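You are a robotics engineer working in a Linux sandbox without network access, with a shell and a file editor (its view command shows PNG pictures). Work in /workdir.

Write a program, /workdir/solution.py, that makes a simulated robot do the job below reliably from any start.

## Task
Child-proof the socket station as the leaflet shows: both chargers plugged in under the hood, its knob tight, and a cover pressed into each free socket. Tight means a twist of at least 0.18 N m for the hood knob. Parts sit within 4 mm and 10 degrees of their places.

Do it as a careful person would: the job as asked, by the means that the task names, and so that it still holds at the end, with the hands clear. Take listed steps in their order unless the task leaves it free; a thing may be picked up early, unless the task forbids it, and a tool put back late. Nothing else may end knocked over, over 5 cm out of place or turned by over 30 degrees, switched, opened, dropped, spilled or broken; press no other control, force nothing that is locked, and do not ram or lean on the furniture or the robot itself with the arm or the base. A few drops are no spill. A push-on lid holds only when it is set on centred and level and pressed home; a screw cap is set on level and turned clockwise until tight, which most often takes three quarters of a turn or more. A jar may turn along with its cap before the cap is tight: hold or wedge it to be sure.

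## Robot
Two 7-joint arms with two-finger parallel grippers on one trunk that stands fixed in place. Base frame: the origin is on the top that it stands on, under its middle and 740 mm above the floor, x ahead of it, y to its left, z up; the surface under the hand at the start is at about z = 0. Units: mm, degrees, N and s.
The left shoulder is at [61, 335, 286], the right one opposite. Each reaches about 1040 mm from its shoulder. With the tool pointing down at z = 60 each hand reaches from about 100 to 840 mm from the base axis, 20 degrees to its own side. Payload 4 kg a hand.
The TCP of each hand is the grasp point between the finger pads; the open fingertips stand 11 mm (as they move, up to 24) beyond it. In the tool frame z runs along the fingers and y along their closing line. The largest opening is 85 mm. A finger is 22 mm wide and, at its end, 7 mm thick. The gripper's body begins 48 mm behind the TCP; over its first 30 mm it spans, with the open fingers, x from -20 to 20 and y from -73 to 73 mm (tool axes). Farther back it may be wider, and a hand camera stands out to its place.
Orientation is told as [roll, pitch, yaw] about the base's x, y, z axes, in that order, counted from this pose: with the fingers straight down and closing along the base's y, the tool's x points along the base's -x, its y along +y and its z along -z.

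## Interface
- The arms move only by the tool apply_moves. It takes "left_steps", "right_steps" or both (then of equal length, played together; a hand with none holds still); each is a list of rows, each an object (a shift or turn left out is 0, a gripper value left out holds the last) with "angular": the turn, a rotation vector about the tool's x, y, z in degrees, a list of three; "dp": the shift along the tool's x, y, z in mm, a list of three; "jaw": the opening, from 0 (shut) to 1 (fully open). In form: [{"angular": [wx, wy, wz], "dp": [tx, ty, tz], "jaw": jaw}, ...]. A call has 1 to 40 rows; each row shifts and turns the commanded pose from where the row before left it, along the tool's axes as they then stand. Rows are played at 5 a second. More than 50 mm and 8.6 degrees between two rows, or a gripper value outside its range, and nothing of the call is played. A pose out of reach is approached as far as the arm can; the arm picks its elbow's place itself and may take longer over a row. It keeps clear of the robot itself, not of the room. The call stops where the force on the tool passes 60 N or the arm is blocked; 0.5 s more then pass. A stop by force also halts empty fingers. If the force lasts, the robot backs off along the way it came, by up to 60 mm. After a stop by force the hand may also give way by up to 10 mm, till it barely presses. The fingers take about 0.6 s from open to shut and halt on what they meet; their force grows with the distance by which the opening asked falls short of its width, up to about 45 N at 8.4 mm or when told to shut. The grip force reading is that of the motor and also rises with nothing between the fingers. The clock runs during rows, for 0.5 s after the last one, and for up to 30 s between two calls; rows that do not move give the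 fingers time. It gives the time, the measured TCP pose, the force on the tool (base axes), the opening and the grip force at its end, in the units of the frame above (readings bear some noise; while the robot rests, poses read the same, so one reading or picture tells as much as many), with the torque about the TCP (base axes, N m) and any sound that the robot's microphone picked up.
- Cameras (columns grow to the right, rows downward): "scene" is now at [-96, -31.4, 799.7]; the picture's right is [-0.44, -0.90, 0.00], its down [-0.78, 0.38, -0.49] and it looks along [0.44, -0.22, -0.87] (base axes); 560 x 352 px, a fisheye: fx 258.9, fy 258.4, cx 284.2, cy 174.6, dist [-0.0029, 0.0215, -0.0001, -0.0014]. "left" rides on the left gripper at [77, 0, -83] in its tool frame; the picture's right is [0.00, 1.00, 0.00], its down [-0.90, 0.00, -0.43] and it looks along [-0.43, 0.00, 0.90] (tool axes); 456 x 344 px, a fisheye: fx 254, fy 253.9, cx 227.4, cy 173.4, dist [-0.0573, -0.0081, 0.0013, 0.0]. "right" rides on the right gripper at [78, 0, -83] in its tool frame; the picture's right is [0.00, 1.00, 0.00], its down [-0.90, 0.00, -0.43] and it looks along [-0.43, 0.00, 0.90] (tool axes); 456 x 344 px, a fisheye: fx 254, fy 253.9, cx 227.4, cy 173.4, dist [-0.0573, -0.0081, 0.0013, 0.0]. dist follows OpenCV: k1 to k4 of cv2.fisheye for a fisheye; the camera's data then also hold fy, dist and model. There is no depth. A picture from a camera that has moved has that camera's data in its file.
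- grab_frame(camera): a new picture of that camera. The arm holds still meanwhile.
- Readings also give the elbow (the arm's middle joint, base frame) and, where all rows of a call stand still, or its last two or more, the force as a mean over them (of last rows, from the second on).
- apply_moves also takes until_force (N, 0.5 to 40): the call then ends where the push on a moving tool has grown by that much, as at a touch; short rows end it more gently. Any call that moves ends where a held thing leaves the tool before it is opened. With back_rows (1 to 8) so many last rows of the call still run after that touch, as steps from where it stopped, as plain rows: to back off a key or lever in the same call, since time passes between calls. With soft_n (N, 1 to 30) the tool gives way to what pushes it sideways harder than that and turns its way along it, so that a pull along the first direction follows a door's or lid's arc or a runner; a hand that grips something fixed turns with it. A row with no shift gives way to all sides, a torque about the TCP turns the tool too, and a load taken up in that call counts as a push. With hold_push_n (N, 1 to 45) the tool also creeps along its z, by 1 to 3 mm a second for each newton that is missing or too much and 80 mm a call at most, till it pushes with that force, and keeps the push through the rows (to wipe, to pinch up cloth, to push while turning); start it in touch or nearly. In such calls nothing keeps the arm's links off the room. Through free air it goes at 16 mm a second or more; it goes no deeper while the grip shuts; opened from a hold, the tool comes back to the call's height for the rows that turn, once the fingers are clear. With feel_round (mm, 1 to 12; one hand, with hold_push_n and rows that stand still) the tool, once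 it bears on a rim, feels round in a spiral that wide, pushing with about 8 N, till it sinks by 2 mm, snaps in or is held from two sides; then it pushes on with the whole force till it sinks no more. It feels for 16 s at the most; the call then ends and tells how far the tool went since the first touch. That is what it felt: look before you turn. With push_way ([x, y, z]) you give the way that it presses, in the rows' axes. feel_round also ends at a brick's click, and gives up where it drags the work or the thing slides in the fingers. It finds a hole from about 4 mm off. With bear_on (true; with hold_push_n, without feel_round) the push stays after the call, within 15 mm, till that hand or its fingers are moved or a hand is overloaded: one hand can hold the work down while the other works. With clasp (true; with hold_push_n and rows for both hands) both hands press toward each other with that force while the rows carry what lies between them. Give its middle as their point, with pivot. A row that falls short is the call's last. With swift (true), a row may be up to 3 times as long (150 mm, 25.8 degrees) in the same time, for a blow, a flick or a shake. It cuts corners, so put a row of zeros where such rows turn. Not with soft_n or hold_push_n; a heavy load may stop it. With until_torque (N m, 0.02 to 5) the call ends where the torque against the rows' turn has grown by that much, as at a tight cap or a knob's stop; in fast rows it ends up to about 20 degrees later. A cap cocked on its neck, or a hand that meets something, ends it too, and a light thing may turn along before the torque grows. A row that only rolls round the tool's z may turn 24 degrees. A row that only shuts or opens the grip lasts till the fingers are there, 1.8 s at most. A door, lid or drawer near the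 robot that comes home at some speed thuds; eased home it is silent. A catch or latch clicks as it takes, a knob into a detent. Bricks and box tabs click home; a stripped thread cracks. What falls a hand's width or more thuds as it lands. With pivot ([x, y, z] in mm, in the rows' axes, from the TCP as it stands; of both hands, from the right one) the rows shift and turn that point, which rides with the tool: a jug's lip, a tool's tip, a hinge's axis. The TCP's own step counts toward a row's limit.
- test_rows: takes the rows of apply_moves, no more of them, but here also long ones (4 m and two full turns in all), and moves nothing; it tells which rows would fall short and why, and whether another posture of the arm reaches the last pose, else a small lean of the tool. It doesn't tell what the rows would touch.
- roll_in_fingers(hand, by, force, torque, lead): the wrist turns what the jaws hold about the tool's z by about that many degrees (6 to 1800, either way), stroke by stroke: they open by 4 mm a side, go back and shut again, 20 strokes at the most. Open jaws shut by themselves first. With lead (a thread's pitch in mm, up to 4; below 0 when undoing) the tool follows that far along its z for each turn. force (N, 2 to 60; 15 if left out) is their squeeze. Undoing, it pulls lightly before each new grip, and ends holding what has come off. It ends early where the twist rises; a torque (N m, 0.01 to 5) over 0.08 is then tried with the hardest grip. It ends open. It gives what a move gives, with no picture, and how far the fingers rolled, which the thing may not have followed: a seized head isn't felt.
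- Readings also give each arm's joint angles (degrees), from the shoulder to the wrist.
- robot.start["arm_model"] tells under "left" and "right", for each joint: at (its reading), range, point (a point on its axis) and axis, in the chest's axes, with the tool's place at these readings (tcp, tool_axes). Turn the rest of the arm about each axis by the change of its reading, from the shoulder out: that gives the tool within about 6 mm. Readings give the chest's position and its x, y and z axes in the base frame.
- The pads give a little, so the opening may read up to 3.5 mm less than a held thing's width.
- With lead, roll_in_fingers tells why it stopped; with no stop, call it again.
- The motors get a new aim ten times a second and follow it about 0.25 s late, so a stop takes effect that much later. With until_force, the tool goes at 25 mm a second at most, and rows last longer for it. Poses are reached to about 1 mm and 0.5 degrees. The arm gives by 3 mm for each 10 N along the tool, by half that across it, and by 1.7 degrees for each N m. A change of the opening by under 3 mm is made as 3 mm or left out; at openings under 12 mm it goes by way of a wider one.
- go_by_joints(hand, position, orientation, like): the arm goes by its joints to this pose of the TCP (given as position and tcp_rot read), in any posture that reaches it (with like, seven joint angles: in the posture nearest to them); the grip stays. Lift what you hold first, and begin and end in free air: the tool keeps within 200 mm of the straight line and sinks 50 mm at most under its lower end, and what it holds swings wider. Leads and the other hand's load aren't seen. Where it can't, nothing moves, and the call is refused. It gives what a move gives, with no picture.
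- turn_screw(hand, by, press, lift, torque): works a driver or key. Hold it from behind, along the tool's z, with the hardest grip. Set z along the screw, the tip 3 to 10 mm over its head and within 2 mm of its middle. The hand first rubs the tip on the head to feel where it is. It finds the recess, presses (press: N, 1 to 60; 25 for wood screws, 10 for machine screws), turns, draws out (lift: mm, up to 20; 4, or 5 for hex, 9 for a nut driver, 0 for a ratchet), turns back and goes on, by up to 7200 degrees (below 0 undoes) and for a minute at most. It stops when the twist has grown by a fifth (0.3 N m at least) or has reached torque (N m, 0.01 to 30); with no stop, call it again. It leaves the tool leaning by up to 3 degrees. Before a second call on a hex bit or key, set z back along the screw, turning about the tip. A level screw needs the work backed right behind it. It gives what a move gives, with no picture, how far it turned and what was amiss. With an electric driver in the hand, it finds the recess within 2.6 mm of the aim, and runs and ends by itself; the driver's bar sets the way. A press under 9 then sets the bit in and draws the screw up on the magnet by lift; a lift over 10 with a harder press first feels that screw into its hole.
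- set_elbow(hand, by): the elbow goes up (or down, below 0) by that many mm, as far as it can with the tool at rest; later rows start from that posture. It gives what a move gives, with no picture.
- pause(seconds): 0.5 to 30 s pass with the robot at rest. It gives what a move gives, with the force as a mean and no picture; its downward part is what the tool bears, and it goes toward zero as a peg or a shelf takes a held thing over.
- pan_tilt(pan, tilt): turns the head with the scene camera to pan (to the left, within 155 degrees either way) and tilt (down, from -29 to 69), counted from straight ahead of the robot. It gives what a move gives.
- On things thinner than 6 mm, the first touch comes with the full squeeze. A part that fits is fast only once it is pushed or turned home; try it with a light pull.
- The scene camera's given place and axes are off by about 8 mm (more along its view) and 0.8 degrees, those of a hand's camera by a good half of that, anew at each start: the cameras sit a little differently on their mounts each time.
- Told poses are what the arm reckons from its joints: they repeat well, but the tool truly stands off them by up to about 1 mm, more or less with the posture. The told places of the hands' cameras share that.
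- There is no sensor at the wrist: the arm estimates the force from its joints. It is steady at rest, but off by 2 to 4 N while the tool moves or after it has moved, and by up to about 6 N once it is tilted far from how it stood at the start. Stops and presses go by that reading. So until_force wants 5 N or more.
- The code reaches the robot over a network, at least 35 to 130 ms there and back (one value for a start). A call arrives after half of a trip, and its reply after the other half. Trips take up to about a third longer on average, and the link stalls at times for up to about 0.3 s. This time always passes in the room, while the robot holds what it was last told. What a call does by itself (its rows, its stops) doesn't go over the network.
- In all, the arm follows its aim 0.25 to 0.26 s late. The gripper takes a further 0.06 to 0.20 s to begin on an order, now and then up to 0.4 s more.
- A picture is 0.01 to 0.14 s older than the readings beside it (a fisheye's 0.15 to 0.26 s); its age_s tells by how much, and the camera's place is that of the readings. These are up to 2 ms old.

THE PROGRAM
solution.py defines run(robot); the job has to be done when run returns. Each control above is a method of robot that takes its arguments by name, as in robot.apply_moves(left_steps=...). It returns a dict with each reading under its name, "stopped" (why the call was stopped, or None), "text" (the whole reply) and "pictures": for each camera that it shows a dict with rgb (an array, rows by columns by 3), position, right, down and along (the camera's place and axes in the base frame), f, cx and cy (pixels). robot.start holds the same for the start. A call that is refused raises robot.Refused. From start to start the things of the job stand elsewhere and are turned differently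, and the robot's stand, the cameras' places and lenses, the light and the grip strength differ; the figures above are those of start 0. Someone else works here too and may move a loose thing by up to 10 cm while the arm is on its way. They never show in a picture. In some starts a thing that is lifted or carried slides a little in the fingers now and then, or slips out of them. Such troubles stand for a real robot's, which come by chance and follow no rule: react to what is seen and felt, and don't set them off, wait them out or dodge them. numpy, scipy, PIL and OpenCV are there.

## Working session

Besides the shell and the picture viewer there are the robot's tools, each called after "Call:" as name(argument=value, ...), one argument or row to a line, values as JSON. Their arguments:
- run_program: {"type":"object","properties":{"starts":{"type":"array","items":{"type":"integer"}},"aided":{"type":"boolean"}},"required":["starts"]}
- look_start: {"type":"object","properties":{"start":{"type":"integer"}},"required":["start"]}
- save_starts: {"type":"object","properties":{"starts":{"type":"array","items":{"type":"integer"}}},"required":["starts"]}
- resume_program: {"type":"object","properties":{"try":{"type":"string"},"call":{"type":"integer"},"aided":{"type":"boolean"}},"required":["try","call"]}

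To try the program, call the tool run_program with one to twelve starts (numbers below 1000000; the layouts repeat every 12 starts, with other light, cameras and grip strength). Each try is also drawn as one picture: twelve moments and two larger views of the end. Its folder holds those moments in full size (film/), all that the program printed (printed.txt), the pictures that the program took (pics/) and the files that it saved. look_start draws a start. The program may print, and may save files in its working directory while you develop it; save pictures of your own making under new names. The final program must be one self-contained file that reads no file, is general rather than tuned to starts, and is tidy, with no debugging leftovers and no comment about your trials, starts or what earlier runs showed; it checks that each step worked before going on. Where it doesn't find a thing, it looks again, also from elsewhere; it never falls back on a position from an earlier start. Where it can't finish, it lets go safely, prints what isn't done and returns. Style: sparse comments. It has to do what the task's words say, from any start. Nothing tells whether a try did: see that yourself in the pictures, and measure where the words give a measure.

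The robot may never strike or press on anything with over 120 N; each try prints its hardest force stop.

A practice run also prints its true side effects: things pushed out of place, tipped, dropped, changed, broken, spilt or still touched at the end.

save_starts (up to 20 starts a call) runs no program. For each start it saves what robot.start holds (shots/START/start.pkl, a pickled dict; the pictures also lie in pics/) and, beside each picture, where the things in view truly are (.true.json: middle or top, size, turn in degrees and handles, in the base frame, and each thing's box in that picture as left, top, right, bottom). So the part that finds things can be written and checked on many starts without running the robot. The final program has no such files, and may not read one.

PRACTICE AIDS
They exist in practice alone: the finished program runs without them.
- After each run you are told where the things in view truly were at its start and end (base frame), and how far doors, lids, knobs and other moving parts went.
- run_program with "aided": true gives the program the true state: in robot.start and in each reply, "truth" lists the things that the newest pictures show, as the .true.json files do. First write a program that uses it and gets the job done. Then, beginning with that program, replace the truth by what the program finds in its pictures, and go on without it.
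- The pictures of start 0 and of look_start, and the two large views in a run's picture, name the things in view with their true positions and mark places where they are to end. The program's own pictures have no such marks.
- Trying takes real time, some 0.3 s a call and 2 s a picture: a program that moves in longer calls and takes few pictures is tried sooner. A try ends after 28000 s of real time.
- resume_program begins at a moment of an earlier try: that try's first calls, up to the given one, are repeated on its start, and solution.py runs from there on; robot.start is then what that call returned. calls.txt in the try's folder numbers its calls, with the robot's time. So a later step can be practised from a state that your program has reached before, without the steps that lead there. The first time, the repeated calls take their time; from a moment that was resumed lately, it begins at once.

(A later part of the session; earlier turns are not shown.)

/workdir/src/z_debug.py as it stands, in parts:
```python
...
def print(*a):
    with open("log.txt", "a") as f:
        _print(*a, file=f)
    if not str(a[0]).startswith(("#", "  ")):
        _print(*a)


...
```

```bash
cd /workdir; cmp solution.py runs/037_start4142/solution.py && cmp solution.py dev/final_v1.py && echo same; cat runs/03[67]_*/printed.txt | sort | uniq -c; grep -l slipped runs/03[67]_*/printed.txt | wc -l; ls runs/037_start4142/film; python3 - <<'E'
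import glob,cv2,numpy as np
f=sorted(glob.glob('/workdir/runs/037_start4142/pics/*.png'))
print(len(f),[x.split('/')[-1] for x in f])
E
```

```text
same
      2 Setback: the cover could not be taken.
      1 Setback: the cover is not where it was.
      3 Setback: the cover slipped out of the fingers.
      1 Setback: the cover's blades did not find the slots.
      5 Setback: the hood slipped out of the fingers.
     24 The station is child-proofed.
5
00_0s.png
01_37s.png
02_80s.png
03_110s.png
04_171s.png
05_241s.png
06_341s.png
07_476s.png
08_646s.png
09_748s.png
10_882s.png
11_1028s.png
88 ['000_left.png', '000_right.png', '000_scene.png', '007_scene.png', '014_left.png', '018_left.png', '022_left.png', '026_left.png', '030_left.png', '035_left.png', '044_right.png', '049_right.png', '054_right.png', '058_right.png', '062_right.png', '066_right.png', '073_scene.png', '077_left.png', '082_left.png', '087_left.png', '092_left.png', '095_left.png', '101_left.png', '116_left.png', '120_left.png', '126_left.png', '129_left.png', '137_left.png', '153_left.png', '160_left.png', '165_left.png', '168_left.png', '177_left.png', '194_left.png', '199_left.png', '204_left.png', '207_left.png', '213_left.png', '230_left.png', '241_left.png', '258_left.png', '263_left.png', '266_left.png', '271_left.png', '290_left.png', '300_right.png', '306_right.png', '309_right.png', '316_right.png', '332_right.png', '337_right.png', '342_right.png', '346_right.png', '351_right.png', '363_right.png', '368_right.png', '373_right.png', '376_right.png', '382_right.png', '400_right.png', '409_left.png', '414_left.png', '417_left.png', '427_scene.png', '433_left.png', '437_left.png', '440_left.png', '443_left.png', '446_left.png', '451_left.png', '464_scene.png', '470_left.png', '474_left.png', '477_left.png',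 '480_left.png', '485_left.png', '489_left.png', '502_left.png', '504_right.png', '508_left.png', '510_right.png', '523_right.png', '530_right.png', '534_right.png', '539_right.png', '542_right.png', '548_right.png', '571_right.png']
```

View /workdir/runs/037_start4142/film.png

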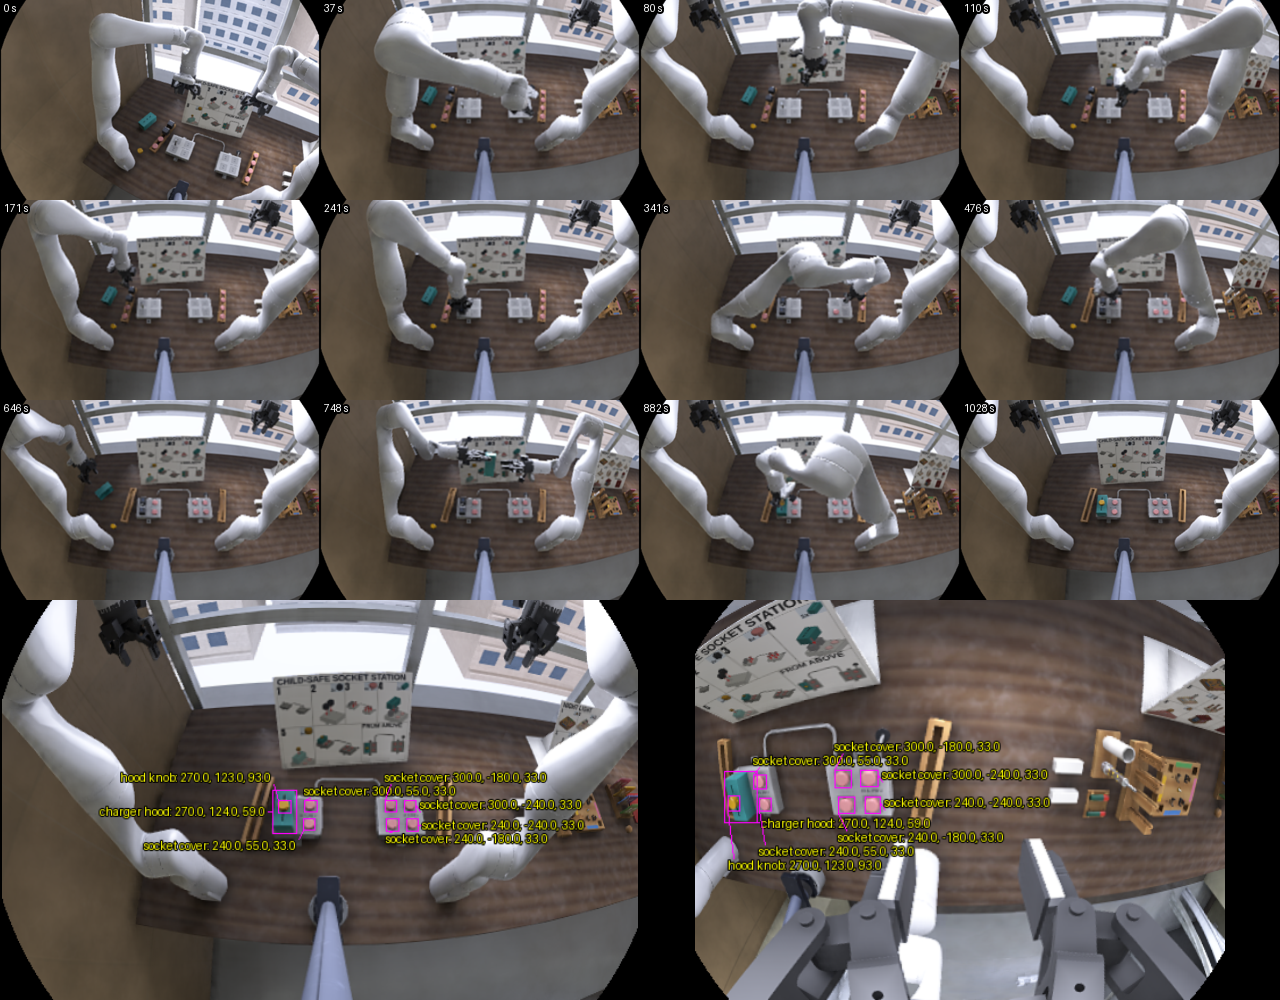

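```bash
cd /workdir; python3 - <<'E'
import cv2,numpy as np
ims=[cv2.imread(f'/workdir/runs/037_start4142/pics/{n}.png') for n in ('199_left','400_right','523_right')]
cv2.imwrite('/workdir/dev/v1.png',np.hstack(ims))
E
```

```text
(no output)
```

View /workdir/dev/v1.png

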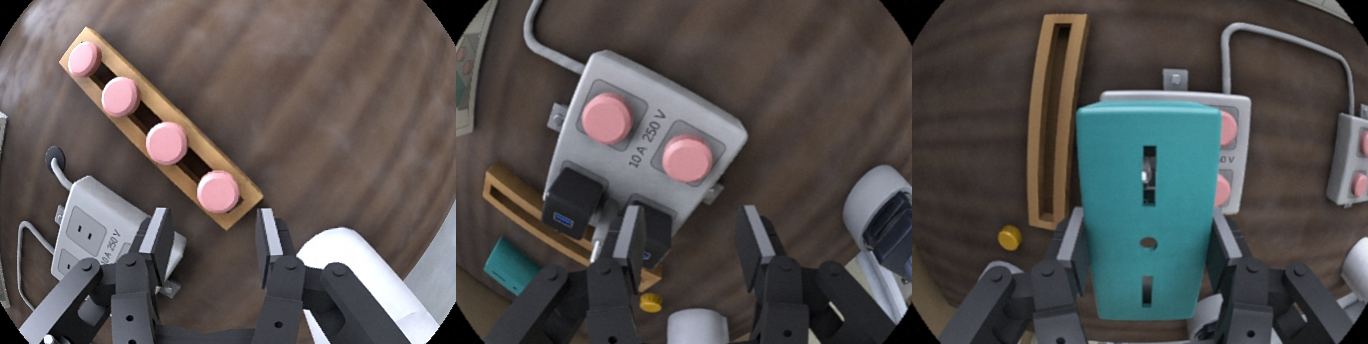

